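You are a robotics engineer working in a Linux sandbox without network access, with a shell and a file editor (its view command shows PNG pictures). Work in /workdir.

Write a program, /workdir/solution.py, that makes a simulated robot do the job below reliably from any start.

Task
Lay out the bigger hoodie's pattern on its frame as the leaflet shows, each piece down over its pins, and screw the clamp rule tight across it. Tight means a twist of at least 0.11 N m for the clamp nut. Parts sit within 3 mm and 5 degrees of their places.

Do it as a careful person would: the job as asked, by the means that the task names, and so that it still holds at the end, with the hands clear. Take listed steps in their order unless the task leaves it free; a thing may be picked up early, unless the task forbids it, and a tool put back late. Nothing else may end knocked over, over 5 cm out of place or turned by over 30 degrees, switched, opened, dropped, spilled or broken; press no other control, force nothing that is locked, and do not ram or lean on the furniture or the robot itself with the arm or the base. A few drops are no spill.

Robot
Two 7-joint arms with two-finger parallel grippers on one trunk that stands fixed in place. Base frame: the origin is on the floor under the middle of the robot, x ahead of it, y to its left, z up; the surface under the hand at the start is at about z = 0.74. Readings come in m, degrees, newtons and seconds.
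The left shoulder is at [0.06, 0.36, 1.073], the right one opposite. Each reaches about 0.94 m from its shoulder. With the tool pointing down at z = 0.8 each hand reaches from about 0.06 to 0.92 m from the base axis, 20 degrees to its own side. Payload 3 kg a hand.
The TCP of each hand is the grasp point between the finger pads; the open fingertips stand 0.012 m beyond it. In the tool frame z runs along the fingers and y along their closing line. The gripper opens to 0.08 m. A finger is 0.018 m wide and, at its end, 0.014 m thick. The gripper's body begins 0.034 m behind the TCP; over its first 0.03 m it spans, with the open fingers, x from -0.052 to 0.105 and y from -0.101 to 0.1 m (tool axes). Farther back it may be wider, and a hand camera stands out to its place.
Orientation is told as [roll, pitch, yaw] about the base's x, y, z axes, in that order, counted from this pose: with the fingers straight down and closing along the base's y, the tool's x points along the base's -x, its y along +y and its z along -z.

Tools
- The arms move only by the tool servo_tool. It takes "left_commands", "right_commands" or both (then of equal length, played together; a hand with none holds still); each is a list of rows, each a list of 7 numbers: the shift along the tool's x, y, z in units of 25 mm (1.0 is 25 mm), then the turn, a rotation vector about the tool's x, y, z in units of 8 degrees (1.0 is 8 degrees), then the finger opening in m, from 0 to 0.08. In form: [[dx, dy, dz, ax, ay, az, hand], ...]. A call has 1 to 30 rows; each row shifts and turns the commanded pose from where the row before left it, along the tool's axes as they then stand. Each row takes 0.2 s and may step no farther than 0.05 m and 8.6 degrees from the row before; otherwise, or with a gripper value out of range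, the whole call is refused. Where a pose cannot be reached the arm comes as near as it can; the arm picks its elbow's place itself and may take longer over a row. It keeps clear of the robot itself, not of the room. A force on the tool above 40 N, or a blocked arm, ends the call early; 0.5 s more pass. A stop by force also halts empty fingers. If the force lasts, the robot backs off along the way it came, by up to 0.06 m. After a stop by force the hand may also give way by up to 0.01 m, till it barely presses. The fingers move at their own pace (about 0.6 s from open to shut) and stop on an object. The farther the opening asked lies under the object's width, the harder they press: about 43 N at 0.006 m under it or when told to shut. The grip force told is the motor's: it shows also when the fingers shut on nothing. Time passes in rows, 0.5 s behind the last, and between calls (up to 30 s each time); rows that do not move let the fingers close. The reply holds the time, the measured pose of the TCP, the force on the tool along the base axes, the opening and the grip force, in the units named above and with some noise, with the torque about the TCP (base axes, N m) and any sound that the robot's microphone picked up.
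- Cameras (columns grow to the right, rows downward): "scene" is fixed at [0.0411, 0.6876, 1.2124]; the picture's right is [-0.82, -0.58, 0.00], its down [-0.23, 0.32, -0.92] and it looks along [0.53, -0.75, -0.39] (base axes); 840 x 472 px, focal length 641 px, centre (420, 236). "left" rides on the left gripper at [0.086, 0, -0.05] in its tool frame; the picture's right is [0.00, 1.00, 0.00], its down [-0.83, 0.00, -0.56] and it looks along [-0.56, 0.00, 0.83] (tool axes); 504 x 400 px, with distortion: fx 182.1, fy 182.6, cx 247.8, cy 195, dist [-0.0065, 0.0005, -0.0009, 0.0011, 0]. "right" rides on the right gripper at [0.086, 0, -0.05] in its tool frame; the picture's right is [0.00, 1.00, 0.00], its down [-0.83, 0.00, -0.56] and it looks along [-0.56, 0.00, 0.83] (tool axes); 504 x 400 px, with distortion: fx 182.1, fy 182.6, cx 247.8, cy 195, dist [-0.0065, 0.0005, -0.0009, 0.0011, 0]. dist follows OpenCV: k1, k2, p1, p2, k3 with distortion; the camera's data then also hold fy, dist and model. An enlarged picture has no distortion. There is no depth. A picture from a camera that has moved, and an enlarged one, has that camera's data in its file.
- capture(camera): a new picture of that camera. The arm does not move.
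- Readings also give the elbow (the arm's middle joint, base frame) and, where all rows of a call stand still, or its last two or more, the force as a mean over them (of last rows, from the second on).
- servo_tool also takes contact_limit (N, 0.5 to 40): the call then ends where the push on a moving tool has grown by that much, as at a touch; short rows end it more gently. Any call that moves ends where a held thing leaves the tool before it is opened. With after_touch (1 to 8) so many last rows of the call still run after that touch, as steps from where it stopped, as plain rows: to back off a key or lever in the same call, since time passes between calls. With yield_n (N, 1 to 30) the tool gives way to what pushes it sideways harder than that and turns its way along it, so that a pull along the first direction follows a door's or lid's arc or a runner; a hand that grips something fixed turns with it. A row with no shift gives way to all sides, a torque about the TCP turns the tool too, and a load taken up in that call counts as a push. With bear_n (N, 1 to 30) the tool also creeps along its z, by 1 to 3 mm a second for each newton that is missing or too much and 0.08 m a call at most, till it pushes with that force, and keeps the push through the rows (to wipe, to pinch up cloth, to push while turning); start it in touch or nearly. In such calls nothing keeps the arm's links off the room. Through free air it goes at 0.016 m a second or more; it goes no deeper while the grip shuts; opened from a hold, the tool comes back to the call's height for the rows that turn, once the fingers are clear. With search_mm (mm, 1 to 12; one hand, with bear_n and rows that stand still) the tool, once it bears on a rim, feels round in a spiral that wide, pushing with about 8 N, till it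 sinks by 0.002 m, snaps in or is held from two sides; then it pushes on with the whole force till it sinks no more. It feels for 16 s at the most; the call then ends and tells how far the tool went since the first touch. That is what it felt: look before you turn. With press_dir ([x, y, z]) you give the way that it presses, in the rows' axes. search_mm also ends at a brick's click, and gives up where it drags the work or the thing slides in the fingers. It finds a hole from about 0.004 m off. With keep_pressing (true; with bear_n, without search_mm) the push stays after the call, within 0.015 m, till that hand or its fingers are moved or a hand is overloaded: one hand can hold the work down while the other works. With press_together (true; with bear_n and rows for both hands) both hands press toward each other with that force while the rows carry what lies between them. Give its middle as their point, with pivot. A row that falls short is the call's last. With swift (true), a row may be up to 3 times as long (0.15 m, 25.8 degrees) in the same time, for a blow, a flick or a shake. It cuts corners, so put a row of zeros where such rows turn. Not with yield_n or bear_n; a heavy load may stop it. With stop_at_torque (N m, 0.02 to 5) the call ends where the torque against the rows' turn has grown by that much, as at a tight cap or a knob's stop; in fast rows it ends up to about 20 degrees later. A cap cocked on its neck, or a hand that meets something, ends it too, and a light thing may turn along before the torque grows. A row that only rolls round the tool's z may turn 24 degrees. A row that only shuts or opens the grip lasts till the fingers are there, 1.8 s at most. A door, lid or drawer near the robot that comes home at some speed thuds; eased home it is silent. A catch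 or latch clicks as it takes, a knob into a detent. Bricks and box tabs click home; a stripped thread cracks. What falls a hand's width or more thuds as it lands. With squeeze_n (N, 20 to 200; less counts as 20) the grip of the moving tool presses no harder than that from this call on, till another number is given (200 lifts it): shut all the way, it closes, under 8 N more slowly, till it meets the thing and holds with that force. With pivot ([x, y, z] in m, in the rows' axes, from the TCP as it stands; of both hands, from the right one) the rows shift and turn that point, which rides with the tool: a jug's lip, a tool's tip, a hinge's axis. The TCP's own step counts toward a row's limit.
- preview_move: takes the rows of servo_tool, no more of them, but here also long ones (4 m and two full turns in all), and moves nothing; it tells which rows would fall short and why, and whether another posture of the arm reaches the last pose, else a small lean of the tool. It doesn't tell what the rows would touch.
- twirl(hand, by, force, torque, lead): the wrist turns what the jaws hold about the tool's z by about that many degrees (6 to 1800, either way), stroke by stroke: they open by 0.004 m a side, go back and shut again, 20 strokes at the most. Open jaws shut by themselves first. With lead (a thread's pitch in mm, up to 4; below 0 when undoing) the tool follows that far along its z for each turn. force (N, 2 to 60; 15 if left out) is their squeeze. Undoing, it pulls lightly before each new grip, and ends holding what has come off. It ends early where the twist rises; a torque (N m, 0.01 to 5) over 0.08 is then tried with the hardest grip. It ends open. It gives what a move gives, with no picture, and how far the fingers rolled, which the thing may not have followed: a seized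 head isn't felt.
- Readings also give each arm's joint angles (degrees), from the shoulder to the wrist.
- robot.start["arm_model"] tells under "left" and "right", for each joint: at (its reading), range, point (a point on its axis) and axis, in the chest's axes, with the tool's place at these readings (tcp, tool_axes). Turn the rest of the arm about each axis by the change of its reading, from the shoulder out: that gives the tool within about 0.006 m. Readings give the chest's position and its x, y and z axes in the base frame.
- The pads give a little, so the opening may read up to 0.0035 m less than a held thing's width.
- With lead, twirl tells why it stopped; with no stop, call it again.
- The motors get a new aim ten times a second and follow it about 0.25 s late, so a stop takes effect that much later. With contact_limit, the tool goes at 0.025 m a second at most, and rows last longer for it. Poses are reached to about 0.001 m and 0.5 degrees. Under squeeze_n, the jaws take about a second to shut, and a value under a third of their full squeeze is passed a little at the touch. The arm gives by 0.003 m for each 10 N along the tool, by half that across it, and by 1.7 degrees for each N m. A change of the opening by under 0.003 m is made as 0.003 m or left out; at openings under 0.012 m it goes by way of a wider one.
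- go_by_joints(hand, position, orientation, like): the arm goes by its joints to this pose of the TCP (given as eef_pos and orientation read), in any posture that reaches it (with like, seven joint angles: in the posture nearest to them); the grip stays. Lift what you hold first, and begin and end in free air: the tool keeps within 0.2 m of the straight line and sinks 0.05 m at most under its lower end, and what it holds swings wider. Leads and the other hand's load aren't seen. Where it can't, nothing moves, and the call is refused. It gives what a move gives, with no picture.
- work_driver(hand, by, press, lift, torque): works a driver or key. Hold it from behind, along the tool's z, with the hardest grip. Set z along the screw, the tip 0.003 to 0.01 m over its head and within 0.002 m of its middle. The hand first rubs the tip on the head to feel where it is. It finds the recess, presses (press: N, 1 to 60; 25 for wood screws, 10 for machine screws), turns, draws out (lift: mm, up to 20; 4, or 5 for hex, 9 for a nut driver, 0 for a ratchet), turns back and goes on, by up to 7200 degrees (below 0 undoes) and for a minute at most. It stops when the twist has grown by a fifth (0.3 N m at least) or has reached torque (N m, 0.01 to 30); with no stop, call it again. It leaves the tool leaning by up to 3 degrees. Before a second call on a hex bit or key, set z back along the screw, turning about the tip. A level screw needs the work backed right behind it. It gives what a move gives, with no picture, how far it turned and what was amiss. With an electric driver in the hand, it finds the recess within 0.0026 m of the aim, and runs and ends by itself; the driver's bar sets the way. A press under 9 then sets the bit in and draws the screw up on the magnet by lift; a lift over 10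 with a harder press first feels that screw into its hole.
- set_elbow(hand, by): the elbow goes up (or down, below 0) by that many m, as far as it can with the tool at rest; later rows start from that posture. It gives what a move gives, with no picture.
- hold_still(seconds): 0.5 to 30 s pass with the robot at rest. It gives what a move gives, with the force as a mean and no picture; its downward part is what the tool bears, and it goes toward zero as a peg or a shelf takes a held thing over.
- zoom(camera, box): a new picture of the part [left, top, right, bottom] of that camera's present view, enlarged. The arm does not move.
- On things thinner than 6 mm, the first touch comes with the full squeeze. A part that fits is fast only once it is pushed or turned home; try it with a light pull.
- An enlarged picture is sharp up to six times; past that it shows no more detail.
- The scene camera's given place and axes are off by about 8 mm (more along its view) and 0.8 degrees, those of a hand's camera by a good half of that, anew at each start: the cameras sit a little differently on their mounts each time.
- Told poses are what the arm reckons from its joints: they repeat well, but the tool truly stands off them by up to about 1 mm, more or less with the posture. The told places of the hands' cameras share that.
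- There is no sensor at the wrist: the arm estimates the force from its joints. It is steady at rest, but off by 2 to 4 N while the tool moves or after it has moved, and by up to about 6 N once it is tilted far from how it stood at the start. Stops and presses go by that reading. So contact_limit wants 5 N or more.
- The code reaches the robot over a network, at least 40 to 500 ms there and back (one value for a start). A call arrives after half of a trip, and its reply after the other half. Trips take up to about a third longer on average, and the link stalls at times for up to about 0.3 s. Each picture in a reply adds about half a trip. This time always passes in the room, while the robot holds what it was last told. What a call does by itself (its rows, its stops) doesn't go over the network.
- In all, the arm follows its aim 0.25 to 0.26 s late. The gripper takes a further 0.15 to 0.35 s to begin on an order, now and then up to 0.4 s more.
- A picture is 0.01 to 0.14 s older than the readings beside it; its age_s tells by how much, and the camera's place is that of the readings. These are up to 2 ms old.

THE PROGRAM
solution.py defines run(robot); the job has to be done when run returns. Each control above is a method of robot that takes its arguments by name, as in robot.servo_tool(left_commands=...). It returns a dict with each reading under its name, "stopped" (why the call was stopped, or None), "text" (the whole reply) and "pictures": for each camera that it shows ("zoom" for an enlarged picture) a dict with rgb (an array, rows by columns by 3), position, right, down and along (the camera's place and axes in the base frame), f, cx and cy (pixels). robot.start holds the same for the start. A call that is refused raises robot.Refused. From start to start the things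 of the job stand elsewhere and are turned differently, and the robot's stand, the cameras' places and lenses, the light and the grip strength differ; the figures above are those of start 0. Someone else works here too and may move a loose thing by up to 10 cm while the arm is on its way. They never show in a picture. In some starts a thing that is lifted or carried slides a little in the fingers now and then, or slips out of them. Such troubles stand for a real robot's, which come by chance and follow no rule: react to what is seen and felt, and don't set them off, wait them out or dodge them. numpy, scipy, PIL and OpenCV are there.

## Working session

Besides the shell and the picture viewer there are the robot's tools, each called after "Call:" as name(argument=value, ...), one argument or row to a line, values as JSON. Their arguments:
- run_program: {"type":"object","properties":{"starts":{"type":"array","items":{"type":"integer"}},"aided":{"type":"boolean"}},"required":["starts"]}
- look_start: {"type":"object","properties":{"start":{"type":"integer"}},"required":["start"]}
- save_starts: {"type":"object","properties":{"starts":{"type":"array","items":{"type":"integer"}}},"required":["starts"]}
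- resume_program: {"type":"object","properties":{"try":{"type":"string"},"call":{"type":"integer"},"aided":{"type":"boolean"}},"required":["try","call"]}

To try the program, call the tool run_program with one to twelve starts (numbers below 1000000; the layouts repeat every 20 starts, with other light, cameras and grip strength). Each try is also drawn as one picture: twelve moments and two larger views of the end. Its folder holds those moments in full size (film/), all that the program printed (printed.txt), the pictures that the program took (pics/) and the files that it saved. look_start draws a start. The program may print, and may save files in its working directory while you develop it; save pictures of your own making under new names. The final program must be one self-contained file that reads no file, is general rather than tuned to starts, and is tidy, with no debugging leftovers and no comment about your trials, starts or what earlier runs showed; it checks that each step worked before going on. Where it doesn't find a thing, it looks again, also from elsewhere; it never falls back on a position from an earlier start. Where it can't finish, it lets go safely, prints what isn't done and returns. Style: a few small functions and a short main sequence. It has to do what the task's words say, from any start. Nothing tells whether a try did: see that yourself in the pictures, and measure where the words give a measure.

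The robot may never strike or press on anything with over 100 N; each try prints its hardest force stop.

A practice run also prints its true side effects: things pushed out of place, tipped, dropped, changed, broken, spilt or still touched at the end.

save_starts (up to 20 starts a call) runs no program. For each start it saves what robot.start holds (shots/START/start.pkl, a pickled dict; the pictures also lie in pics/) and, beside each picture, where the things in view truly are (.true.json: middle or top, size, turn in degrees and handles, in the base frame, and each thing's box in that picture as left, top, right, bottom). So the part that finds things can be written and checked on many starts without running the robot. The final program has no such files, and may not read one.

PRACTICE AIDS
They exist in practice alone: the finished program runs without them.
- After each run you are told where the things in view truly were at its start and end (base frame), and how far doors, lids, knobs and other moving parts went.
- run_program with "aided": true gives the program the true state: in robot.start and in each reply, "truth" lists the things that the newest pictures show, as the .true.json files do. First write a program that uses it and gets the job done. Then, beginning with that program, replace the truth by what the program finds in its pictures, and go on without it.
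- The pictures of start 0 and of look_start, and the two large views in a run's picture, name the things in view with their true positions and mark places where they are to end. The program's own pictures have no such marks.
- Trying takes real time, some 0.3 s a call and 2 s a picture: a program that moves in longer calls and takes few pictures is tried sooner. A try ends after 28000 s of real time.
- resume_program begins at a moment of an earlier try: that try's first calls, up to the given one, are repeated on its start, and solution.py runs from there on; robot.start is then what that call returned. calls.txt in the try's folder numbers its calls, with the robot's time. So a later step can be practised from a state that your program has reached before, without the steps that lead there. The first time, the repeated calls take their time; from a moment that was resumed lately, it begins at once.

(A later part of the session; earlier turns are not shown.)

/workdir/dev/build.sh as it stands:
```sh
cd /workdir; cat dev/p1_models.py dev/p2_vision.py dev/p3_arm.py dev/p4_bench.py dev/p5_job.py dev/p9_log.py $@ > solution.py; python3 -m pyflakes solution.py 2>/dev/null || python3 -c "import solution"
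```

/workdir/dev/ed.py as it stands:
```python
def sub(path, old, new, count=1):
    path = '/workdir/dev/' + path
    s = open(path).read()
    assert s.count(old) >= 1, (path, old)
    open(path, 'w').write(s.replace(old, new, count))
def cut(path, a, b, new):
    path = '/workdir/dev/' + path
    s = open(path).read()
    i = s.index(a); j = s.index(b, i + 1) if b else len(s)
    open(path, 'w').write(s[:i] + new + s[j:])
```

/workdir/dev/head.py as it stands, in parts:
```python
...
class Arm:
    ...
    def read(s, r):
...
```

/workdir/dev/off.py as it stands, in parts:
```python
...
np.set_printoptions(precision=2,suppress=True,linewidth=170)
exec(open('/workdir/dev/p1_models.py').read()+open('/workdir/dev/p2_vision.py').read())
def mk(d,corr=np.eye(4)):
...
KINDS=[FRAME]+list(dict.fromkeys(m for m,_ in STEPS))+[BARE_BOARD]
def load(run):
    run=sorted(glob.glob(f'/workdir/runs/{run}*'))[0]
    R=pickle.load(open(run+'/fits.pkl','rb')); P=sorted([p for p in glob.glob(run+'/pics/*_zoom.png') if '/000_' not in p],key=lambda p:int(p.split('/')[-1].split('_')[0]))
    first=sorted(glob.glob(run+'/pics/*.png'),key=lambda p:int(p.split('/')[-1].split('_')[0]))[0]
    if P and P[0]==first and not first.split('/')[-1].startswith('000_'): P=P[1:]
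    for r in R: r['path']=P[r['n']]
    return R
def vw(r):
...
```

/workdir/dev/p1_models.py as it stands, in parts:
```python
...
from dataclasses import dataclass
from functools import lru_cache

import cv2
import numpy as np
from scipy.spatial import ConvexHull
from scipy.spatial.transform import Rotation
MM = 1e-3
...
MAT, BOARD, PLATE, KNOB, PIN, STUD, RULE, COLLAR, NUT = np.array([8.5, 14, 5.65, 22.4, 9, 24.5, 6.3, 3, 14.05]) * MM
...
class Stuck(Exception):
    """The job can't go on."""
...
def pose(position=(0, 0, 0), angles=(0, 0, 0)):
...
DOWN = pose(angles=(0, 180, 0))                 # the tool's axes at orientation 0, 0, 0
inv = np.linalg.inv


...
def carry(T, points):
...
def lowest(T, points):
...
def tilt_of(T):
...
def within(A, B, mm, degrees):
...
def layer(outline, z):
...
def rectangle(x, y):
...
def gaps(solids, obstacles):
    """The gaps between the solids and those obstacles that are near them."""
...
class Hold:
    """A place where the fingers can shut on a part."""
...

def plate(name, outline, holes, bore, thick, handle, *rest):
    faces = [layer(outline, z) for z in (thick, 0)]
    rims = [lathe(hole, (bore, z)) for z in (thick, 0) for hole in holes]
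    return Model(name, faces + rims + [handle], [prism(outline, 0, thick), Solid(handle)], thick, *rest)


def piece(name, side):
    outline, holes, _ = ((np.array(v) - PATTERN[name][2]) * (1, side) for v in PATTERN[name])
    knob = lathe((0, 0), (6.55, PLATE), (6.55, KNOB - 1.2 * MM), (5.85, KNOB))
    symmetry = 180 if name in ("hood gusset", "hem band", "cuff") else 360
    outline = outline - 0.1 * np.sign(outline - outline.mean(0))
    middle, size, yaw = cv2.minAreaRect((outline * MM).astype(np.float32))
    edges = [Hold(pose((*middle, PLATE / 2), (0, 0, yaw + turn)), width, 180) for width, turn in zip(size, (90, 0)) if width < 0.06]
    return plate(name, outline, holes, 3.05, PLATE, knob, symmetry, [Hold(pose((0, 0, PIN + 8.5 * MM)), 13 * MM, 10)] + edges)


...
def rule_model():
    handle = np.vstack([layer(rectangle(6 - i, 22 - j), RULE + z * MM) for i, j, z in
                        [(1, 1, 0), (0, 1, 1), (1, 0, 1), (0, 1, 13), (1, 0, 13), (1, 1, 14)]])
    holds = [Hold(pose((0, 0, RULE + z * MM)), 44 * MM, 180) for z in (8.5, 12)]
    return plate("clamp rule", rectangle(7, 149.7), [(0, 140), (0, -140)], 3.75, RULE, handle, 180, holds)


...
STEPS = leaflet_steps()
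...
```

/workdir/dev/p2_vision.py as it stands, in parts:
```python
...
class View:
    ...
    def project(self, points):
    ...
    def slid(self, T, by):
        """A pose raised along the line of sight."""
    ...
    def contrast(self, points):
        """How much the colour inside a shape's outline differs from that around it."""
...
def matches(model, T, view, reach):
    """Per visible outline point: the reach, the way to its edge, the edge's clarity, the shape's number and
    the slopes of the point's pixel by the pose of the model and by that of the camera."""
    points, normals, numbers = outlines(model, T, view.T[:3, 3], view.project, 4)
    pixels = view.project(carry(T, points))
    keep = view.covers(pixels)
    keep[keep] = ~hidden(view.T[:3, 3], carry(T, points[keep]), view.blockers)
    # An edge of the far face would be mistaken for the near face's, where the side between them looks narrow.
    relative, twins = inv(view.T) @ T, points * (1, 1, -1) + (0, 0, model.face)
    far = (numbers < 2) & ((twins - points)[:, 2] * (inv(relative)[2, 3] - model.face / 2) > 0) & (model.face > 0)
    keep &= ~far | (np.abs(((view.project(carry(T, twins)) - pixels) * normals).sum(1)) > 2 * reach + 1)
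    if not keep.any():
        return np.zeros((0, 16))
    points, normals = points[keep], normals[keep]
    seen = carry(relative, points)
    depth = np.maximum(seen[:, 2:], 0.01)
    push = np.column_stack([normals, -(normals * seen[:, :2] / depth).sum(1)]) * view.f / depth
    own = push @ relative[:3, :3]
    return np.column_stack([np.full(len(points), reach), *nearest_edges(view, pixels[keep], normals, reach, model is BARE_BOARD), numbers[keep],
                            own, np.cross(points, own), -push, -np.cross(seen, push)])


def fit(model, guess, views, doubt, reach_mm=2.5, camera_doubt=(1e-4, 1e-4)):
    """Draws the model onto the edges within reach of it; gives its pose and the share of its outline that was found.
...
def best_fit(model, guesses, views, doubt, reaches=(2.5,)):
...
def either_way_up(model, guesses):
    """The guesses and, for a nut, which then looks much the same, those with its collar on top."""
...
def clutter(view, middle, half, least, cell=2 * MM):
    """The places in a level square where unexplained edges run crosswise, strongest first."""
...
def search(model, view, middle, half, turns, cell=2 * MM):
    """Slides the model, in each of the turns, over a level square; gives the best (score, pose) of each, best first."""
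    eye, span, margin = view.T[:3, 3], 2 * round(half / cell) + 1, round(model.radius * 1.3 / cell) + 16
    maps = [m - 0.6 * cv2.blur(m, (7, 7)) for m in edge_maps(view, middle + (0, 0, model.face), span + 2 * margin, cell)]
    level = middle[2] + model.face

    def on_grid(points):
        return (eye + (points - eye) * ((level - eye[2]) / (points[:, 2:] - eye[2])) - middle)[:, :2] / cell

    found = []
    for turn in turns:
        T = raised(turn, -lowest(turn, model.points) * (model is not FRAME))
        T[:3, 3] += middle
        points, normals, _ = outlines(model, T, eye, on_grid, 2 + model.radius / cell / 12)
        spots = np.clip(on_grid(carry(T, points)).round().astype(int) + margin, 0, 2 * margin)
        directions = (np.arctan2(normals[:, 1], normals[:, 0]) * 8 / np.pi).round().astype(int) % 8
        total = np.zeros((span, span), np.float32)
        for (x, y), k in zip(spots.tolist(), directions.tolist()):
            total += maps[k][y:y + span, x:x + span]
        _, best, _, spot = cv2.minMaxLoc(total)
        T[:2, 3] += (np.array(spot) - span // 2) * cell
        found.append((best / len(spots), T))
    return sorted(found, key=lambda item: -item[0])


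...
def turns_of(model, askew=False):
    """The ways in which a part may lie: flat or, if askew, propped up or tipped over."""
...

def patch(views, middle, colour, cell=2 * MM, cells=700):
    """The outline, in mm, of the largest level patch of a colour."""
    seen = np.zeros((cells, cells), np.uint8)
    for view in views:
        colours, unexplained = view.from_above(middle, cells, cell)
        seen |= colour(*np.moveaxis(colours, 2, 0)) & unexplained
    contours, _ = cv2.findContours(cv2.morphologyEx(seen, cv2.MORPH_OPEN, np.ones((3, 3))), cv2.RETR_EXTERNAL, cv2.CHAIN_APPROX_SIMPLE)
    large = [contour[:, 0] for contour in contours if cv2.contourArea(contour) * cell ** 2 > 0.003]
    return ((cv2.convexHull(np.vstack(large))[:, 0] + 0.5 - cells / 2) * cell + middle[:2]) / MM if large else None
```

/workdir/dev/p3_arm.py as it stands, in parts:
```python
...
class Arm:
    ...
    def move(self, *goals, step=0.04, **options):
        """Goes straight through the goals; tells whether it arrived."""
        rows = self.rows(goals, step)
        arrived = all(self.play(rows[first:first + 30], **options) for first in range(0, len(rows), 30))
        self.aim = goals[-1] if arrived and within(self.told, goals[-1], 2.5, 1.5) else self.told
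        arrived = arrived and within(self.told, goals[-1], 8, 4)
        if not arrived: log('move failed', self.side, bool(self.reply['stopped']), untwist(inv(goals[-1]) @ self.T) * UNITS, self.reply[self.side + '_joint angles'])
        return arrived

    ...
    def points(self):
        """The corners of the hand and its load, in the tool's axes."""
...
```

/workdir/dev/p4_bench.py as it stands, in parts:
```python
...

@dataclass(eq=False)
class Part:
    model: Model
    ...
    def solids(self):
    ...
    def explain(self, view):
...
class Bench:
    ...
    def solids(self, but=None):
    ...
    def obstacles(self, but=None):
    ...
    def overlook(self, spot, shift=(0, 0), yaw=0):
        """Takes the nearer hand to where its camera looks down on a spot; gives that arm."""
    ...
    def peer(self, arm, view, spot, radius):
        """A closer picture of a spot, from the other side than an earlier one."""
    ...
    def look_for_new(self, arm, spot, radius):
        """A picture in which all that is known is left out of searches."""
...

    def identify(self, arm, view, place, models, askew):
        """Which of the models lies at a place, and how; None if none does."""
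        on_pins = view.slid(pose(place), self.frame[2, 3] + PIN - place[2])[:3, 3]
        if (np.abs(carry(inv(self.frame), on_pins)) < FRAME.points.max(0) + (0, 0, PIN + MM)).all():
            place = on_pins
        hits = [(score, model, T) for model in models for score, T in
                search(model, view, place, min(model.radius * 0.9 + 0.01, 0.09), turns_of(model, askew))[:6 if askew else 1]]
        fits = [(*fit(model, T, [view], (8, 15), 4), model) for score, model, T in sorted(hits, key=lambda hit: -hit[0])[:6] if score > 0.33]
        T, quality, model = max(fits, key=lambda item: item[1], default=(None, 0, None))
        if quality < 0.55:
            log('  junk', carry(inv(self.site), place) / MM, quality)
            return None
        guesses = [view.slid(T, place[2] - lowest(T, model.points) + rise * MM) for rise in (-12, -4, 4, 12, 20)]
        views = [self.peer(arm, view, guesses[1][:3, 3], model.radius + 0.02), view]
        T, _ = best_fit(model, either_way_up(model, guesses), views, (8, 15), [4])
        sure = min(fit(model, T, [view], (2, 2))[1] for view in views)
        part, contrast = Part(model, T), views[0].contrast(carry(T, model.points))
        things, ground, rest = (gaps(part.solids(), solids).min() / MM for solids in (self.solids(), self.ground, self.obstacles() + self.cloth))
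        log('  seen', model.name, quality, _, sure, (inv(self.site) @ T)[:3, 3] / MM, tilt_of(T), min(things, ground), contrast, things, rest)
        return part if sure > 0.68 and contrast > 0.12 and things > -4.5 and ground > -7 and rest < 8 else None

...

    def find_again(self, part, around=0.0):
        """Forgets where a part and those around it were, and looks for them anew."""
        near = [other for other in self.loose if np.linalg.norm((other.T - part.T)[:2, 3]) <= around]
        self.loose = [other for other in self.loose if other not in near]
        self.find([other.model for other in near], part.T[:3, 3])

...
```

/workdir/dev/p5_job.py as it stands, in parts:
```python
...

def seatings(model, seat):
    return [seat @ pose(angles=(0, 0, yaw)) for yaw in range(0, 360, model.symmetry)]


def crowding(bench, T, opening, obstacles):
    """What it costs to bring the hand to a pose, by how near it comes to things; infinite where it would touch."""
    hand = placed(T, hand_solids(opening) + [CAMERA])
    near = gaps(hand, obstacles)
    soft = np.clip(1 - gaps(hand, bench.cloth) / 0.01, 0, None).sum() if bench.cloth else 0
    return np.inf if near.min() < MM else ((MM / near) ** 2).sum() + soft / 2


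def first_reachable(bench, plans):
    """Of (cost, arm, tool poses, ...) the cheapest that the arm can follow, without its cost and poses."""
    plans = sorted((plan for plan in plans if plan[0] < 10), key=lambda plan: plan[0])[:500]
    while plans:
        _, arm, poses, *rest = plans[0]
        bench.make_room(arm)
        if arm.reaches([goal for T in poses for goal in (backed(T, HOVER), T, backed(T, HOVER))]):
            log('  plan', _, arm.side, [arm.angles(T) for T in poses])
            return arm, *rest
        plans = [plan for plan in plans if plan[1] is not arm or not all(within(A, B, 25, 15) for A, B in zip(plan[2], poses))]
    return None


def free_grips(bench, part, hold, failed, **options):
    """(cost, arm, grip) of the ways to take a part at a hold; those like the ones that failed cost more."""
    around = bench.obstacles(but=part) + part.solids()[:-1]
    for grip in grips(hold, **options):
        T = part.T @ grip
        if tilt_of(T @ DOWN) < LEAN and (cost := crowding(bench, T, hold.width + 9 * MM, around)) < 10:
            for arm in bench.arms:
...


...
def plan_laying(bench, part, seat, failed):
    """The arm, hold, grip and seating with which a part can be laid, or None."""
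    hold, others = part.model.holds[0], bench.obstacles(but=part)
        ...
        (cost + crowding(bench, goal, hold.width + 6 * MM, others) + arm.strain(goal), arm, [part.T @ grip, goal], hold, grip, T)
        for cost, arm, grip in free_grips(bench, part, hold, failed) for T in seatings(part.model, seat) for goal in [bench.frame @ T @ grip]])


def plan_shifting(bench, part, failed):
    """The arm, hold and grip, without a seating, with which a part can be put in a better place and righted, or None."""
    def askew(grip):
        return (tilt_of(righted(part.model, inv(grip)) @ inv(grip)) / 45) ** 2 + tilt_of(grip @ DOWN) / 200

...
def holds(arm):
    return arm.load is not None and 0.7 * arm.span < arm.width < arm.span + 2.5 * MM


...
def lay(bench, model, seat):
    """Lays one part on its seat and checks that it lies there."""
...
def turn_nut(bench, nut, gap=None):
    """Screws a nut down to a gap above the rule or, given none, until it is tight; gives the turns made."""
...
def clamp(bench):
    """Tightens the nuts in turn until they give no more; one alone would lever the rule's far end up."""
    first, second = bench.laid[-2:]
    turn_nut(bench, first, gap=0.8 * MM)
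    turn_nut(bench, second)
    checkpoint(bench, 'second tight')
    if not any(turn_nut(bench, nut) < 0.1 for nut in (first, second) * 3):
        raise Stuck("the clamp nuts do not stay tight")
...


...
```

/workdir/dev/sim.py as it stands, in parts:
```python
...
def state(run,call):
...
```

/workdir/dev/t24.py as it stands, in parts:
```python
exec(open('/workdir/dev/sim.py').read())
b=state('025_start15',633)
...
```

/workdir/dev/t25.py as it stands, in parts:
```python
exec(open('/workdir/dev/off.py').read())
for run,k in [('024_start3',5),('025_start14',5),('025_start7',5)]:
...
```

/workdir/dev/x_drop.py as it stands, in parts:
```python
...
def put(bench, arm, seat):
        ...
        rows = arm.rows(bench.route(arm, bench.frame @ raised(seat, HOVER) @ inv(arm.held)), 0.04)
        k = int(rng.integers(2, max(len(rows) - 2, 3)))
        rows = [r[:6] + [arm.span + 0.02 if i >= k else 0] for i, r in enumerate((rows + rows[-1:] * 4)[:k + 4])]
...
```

```bash
cd /workdir/dev; python3 - <<'E'
from ed import *
cut('p4_bench.py','    def identify(self','    def find_again','''    def fits_in(self, part):
        """Whether a part could lie as it seems to: on something and not inside anything."""
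        things, ground, support = (gaps(part.solids(), solids).min() for solids in (self.solids(), self.ground, self.obstacles() + self.cloth))
        return things > -4.5 * MM and ground > -7 * MM and support < 8 * MM

    def identify(self, arm, view, place, models, askew, demand):
        """Which of the models lies at a place, and how, as checked in a second picture; None if none does."""
        on_pins = view.slid(pose(place), self.frame[2, 3] + PIN - place[2])[:3, 3]
        if (np.abs(carry(inv(self.frame), on_pins)) < FRAME.points.max(0) + (0, 0, PIN + MM)).all():
            place = on_pins
        model, poses = likeliest(models, view, place, askew)
        if not poses:
            log('  junk', carry(inv(self.site), place) / MM)
            return None
        guesses = [[view.slid(T, place[2] - lowest(T, model.points) + rise * MM) for rise in (-12, -4, 4, 12, 20)] for T in poses]
        views = [self.peer(arm, view, guesses[0][1][:3, 3], model.radius + 0.02), view]
        parts = [Part(model, best_fit(model, either_way_up(model, heights), views, (8, 15), [4])[0]) for heights in guesses]
        merit, part = max(((credit(model, part.T, views), part) for part in parts if self.fits_in(part)), key=first, default=(0, parts[0]))
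        log('  seen', model.name, len(poses), float(merit), (inv(self.site) @ part.T)[:3, 3] / MM, tilt_of(part.T))
        return part if merit > demand else None

    def find(self, wanted, near=None):
        """Looks over the bench, tile by tile, then from other sides and less strictly, until the wanted parts are known."""
        tiles = [carry(self.site, np.array([u, v * side, -BOARD - MAT / 2])) for side in (1, -1) for u in (-0.15, 0, 0.15)[::-side]
                 for v in (0.06, 0.2, 0.34, 0.48)]
        if near is not None:
            tiles = [np.r_[near[:2], tiles[0][2]]] + sorted(tiles, key=lambda tile: np.linalg.norm(tile - near))
        for least, demand, shift, yaw in SWEEPS:
            for tile in tiles:
                arm = self.overlook(tile, shift, yaw)
                view, junk = self.look_for_new(arm, tile, 0.125), []
                while places := [p for p in clutter(view, tile, 0.085, least) if all(np.linalg.norm(p - q) > 0.02 for q in junk)]:
                    part = self.identify(arm, view, places[0], set(wanted), False, max(demand, 0.86))
                    if not part and (any(shift) or len(wanted) < 4):
                        radius = max(0.09, *(model.radius + 0.03 for model in wanted))
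                        other = self.look_for_new(self.overlook(tile, shift, yaw), places[0], radius)
                        part = self.identify(arm, other, places[0], set(wanted), True, demand)
                    if not part:
                        junk.append(places[0])
                        continue
                    self.loose.append(part)
                    part.explain(view)
                    wanted.remove(part.model)
                    if not wanted:
                        return
        raise Stuck("not to be seen: " + ", ".join(model.name for model in wanted))

''')
sub('p4_bench.py','''@dataclass(eq=False)
class Part:''','''# per sweep over the bench: the least clutter that is looked into, the credit asked of a match, the camera's shift and yaw
SWEEPS = [(0.14, 0.86, (0, 0), 0), (0.13, 0.83, (-0.04, 0.03), 0), (0.09, 0.8, (0, -0.04), -35), (0.06, 0.76, (-0.05, 0), 35)]


@dataclass(eq=False)
class Part:''')
sub('p2_vision.py','def patch(','''def likeliest(models, view, place, askew):
    """The model that best explains the edges at a place, and the different poses in which it does, best first."""
    hits = [(score, model, T) for model in models for score, T in
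            search(model, view, place, min(model.radius * 0.9 + 0.01, 0.09), turns_of(model, askew))[:300 if askew else 1] if score > 0.33]
    starts = distinct([hit[1:] for hit in sorted(hits, key=first, reverse=True)], 14 if askew else 6)
    fits = sorted(((quality, model, T) for model, start in starts for T, quality in [fit(model, start, [view], (8, 15), 4)]), key=first, reverse=True)
    good = distinct([(model, T) for quality, model, T in fits if model is fits[0][1] and quality > max(0.55, fits[0][0] - 0.2)], 4)
    return good[0][0] if good else None, [T for _, T in good]


def distinct(candidates, count):
    """The first few (model, pose) that do not look alike."""
    kept = []
    for model, T in candidates:
        if len(kept) < count and not any(model is other and within(T, twin, 12, 17) for other, U in kept for twin in twins(model, U)):
            kept.append((model, T))
    return kept


def credit(model, T, views):
    """How well a pose is borne out: by its outline in every picture and by its colour in the first."""
    return min(fit(model, T, [view], (2, 2))[1] for view in views) + 0.4 * min(views[0].contrast(carry(T, model.points)), 0.5)


def patch(''')
sub('p2_vision.py','return sorted(found, key=lambda item: -item[0])','return sorted(found, key=first, reverse=True)')
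sub('p2_vision.py','''    relative, twins = inv(view.T) @ T, points * (1, 1, -1) + (0, 0, model.face)
    far = (numbers < 2) & ((twins - points)''','''    relative, opposite = inv(view.T) @ T, points * (1, 1, -1) + (0, 0, model.face)
    far = (numbers < 2) & ((opposite - points)''')
sub('p2_vision.py','view.project(carry(T, twins))','view.project(carry(T, opposite))')
sub('p1_models.py','inv = np.linalg.inv\n','inv, first = np.linalg.inv, itemgetter(0)\n')
sub('p1_models.py','from functools import lru_cache\n','from functools import lru_cache\nfrom operator import itemgetter\n')
sub('p1_models.py','def plate(name','''def twins(model, T):
    """The poses in which a part looks as it does in this one."""
    return [T @ pose(angles=(0, 0, yaw)) for yaw in range(0, 360, model.symmetry)]


def plate(name''')
cut('p5_job.py','def seatings(','def crowding','')
sub('p5_job.py','seatings(part.model, seat)','twins(part.model, seat)')
sub('p5_job.py','if plan[0] < 10), key=lambda plan: plan[0])','if plan[0] < 15), key=first)')
sub('p5_job.py','around = bench.obstacles(but=part) + part.solids()[:-1]','around = bench.obstacles(but=part) + part.solids()')
sub('p5_job.py','@ inv(grip)) / 45) ** 2','@ inv(grip)) / 35) ** 2')
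sub('p5_job.py','0.7 * arm.span < arm.width','0.7 * arm.span - MM < arm.width')
sub('p3_arm.py','rows[first:first + 30], **options) for first in','rows[i:i + 30], **options) for i in')
sub('p5_job.py','''    first, second = bench.laid[-2:]
    turn_nut(bench, first, gap=0.8 * MM)
    turn_nut(bench, second)
''','''    left, right = bench.laid[-2:]
    turn_nut(bench, left, gap=0.8 * MM)
    turn_nut(bench, right)
''')
sub('p5_job.py','(first, second) * 3','(left, right) * 3')
sub('p1_models.py','''    edges = [Hold(pose((*middle, PLATE / 2), (0, 0, yaw + turn)), width, 180) for width, turn in zip(size, (90, 0)) if width < 0.06]
    return plate(name, outline, holes, 3.05, PLATE, knob, symmetry, [Hold(pose((0, 0, PIN + 8.5 * MM)), 13 * MM, 10)] + edges)
''','''    holds = [Hold(pose((0, 0, PIN + 8.5 * MM)), 13 * MM, 10)]
    holds += [Hold(pose((*middle, PLATE / 2), (0, 0, yaw + turn)), width, 180) for width, turn in zip(size, (90, 0)) if width < 0.06]
    return plate(name, outline, holes, 3.05, PLATE, knob, symmetry, holds + face_holds(outline, PLATE, 19))
''')
sub('p1_models.py','''def piece(name''','''def face_holds(outline, thick, aside):
    """Holds on the faces of a plate that stands on edge: just inside each edge, so many mm aside from the handle."""
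    spots = []
    for a, b in zip(outline, np.roll(outline, 1, axis=0)):
        along = (b - a) / np.linalg.norm(b - a)
        foot = a - (a @ along) * along
        spots += [foot * (1 - 2 / np.linalg.norm(foot)) + shift * along for shift in (-aside, aside) if a @ along - 2 < shift < b @ along + 2]
    return [Hold(pose(spot, (90, 0, 0)), thick, 180) for spot in layer(spots, thick / 2)]


def piece(name''')
sub('p1_models.py','44 * MM, 180) for z in (8.5, 12)]','44 * MM, 180) for z in (8.5, 12)] + face_holds(outline, RULE, 34)')
sub('p1_models.py','''    holds = [Hold(pose((0, 0, RULE''','''    outline = np.array(rectangle(7, 149.7))
    holds = [Hold(pose((0, 0, RULE''')
sub('p1_models.py','plate("clamp rule", rectangle(7, 149.7),','plate("clamp rule", outline,')
E
grep -n "first" p*.py | grep -v "_old\|_v1\|key=first\|first_reach\|\"\"\"\|#" | cut -c1-140
cat > t26.py <<'E'
exec(open('/workdir/dev/sim.py').read())
exec('def load'+open('/workdir/dev/off.py').read().split('def load')[1].split('from scipy')[0])
def logp(*a): print(*[np.round(v,2) if isinstance(v,(float,np.ndarray)) else v for v in a])
log=logp
print([len(m.holds) for m in KINDS])
for run,call,far,close,step,pl in [('026_start20',123,74,75,0,(23,-8)),('026_start23',640,234,235,11,(-47,-78)),('026_start23',640,318,319,11,(-47,-78)),('026_start21',557,194,195,9,(-140,-11)),('026_start22',1193,428,429,18,(-27,-176))]:
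    b=state(run,call); R=load(run); model=STEPS[step][0]
    b.loose=[p for p in b.loose if p.model is not model]
    v=vw([r for r in R if r['n']==far][0]); c=vw([r for r in R if r['n']==close][0])
    for w,n in((v,far),(c,close)): w.number=n; w.extra={}
    for s in v.blockers+b.cloth: v.explain(s.points,inside=True)
    for p in b.parts(): p.explain(v)
    b.peer=lambda *a:c; t=time.time()
    part=b.identify(None,v,carry(b.site,np.array([*pl,-18])*MM),{model},True,0.7); t1=time.time()
    if part:
        b.loose.append(part); p=plan_laying(b,part,STEPS[step][1],[]) or plan_shifting(b,part,[])
        print('   ->',None if p is None else ([h is p[1] for h in model.holds].index(True),round(p[1].width/MM,1)), round(t1-t), round(time.time()-t1))
E
python3 t26.py
```

```text
p1_models.py:55:inv, first = np.linalg.inv, itemgetter(0)
[0, 7, 7, 6, 10, 10, 6, 6, 8, 8, 6, 6, 7, 8, 8, 6, 2, 0]
  seen hood gusset 2 1.05 [23.06 -7.92 10.92] 102.39
  plan 3.69 right [array([ 13.17, -19.63,  16.45])]
   -> (4, np.float64(5.6)) 2 2
  seen side panel 4 1.05 [-47.33 -80.38  14.41] 113.37
  plan 3.36 right [array([25.23, 21.45, 12.78])]
   -> (4, np.float64(5.6)) 4 2
  seen side panel 4 0.87 [-33.86 -79.5   13.63] 111.51
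  plan 3.29 right [array([23.18, 21.34, 12.13])]
   -> (4, np.float64(5.6)) 4 2
  seen hem band 2 0.94 [-140.8   -10.38   -1.29] 105.93
  plan 4.07 left [array([ 16.81, -18.29, -98.22])]
   -> (5, np.float64(5.6)) 5 2
  seen clamp nut 2 0.8 [ -27.18 -176.07  -13.45] 7.46
  plan 0.78 right [array([ -4.12,   6.23, 101.68]), array([ -0.01,  -0.02, -10.01])]
   -> (0, 24.0) 3 0
```

```bash
cd /workdir/dev; cat > t27.py <<'E'
exec(open('/workdir/dev/t26.py').read().split('print([len')[0])
b=state('026_start23',640); R=load('026_start23'); model=STEPS[11][0]; b.loose=[p for p in b.loose if p.model is not model]
T=[r for r in R if r['n']==319][-1]['T']; H=T@pose(angles=(0,0,180))
for far,close in((234,235),(318,319)):
    vs=[vw([r for r in R if r['n']==n][0]) for n in (close,far)]
    for w in vs: w.number=0; w.extra={}
    for G in (T,H):
        U,q=fit(model,G,vs,(8,15),4); print(far,round(q,2),[round(fit(model,U,[v],(2,2))[1],2) for v in vs],(inv(b.site)@U)[:3,3]/MM,round(tilt_of(U)),b.fits_in(Part(model,U)))
    v=vs[1]
    for s in v.blockers+b.cloth: v.explain(s.points,inside=True)
    for p in b.parts(): p.explain(v)
    place=carry(b.site,np.array([-47,-78,9])*MM); hits=search(model,v,place,0.06,turns_of(model,True))
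    print([(i,round(s,2),round(tilt_of(U))) for i,(s,U) in enumerate(hits) if within(U,H,15,20)][:3],[(round(s,2),round(tilt_of(U))) for s,U in hits[:8]])
    print([((inv(b.site)@U)[:2,3]/MM,round(tilt_of(U)),within(U,H,30,25)) for U in likeliest({model},v,place,True)[1]])
E
python3 t27.py
```

```text
234 0.87 [0.85, 0.98] [-47.33 -80.38  14.41] 113 True
234 0.89 [0.95, 0.99] [-47.73 -80.41  14.45] 113 True
[(25, 0.39, 120), (74, 0.36, 120), (103, 0.34, 120)] [(0.47, 90), (0.46, 90), (0.44, 90), (0.43, 90), (0.43, 90), (0.43, 90), (0.43, 90), (0.42, 104)]
[(array([-36.62, -78.74]), 96, np.False_), (array([-46.57, -80.11]), 93, np.True_), (array([-62.99, -98.29]), 87, np.False_), (array([-23.28, -83.75]), 86, np.False_)]
318 0.83 [0.85, 0.91] [-47.04 -80.56  14.29] 112 True
318 0.88 [0.93, 0.96] [-47.56 -80.59  14.27] 112 True
[(30, 0.38, 120)] [(0.53, 60), (0.5, 60), (0.49, 120), (0.49, 60), (0.48, 60), (0.48, 60), (0.47, 60), (0.45, 60)]
[(array([-34.01, -84.73]), 113, np.False_), (array([-29.  , -87.94]), 67, np.False_), (array([-35.66, -85.16]), 113, np.True_), (array([-56.32, -89.61]), 67, np.False_)]
```

```bash
cd /workdir/dev; python3 - <<'E'
from ed import *
sub('p4_bench.py','''        parts = [Part(model, best_fit(model, either_way_up(model, heights), views, (8, 15), [4])[0]) for heights in guesses]
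''','''        poses = [best_fit(model, either_way_up(model, heights), views, (8, 15), (4, 10) if askew else [4])[0] for heights in guesses]
        poses += [fit(model, T @ pose(angles=(0, 0, 180)), views, (8, 15), 4)[0] for T in poses if model.symmetry == 360]
        parts = [Part(model, T) for T in poses]
''')
E
python3 t26.py | grep -v plan; cd ..; cat > dev/x_resume_lay.py <<'E'


def go(bench):
    arm = bench.arms[0]
    try:
        for model, seat in STEPS[len(bench.laid):len(bench.laid) + 1]:
            lay(bench, model, seat)
        print('laid')
    except Stuck as e: print('stuck', e)
E
python3 - <<'E'
import re
s=open('/workdir/dev/x_drop.py').read()
s=s.replace("k = int(rng.integers(2, max(len(rows) - 2, 3)))","k = int(rng.integers(0, max(len(rows) - 4, 1)))")
open('/workdir/dev/x_drop.py','w').write(s)
E
grep -h DROP runs/026_*/log.txt | awk '{$1="";$2=""; print}' | sed 's/\.[0-9]//g' | tr '\n' ';' | cut -c1-1200; sh dev/build.sh dev/x_drop.py
```

```text
[0, 7, 7, 6, 10, 10, 6, 6, 8, 8, 6, 6, 7, 8, 8, 6, 2, 0]
  seen hood gusset 2 1.05 [23.06 -7.92 10.92] 102.39
   -> (4, np.float64(5.6)) 2 2
  seen side panel 8 1.15 [-47.74 -80.41  14.45] 113.32
   -> (3, np.float64(5.6)) 5 2
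  seen side panel 8 0.87 [-33.86 -79.5   13.63] 111.51
   -> (4, np.float64(5.6)) 6 2
  seen hem band 2 0.93 [-140.8   -10.38   -1.29] 105.93
   -> (5, np.float64(5.6)) 5 2
  seen clamp nut 2 0.79 [ -27.1  -175.98  -13.48] 7.42
   -> (0, 24.0) 3 0
  hood gusset [79 0 35];  neck insert [25 0 35];  front [-34 -36 37];  front [-47 -33 36];  hood half [76 28 37];  yoke [34 37 37];  yoke [-0 -261 40];  hem band [-95 0 38];  hood gusset [39 -0 38];  neck insert [26 1 36];  hood half [40 -26 41];  yoke [32 36 39];  yoke [-0 -35 38];  side panel [-22 -243 38];  cuff [-24 260 41];  sleeve [-27 103 35];  clamp nut [-0 -139 53];  neck insert [-0 -0 37];  front [-48 34 35];  hood half [38 28 38];  hood half [36 -27 36];  yoke [0 -148 37];  side panel [-45 71 38];  side panel [-45 -70 36];  hood gusset [79 -0 35];  neck insert [25 -0 34];  centre strip [-76 -66 38];  hood half [37 -28 37];  yoke [-5 96 39];  yoke [31 -36 37];  side panel [-45 71 36];  cuff [-77 -104 37];  clamp rule [-79 2 41];  hood gusset [-21 12 38];  neck insert [-1 -150 38];  centre strip [-55 -0 36];  hood half [78 -25 34];  cuff [-39 188 37];  clamp nut [-0 -140 55];
```

```bash
cd /workdir && wc -l dev/p*.py && cat dev/build.sh dev/x_drop.py && ls runs | tail -20
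```

```text
  260 dev/p1_models.py
  179 dev/p1_old.py
  147 dev/p2_old.py
  254 dev/p2_vision.py
  124 dev/p3_arm.py
  253 dev/p4_bench.py
  201 dev/p4_v1.py
  280 dev/p5_job.py
  171 dev/p5_v1.py
   60 dev/p9_log.py
 1929 total
cd /workdir; cat dev/p1_models.py dev/p2_vision.py dev/p3_arm.py dev/p4_bench.py dev/p5_job.py dev/p9_log.py $@ > solution.py; python3 -m pyflakes solution.py 2>/dev/null || python3 -c "import solution"


RNG, DROPPED, _put = [], set(), put
def put(bench, arm, seat):
    if not RNG: RNG.append(np.random.default_rng(int(abs(arm.correction[0, 3]) * 1e8)))
    rng, key = RNG[0], len(bench.laid)
    small = arm.load.model.radius < 0.035
    if key not in DROPPED and rng.random() < (0.7 if small else 0.3):
        DROPPED.add(key)
        rows = arm.rows(bench.route(arm, bench.frame @ raised(seat, HOVER) @ inv(arm.held)), 0.04)
        k = int(rng.integers(0, max(len(rows) - 4, 1)))
        rows = [r[:6] + [arm.span + 0.02 if i >= k else 0] for i, r in enumerate((rows + rows[-1:] * 4)[:k + 4])]
        arm.play(rows[:30]); arm.aim = arm.told; arm.opening = arm.span + 0.02
        log('  DROP', arm.load.model.name, carry(inv(bench.site), (arm.T @ arm.held)[:3, 3]) / MM)
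        return False
    DROPPED.add(key)
    return _put(bench, arm, seat)
024_start5
024_start6
024_start7
024_start9
025_start1
025_start11
025_start13
025_start14
025_start15
025_start16
025_start17
025_start18
025_start5
025_start7
026_start20
026_start21
026_start22
026_start23
026_start24
026_start26
```

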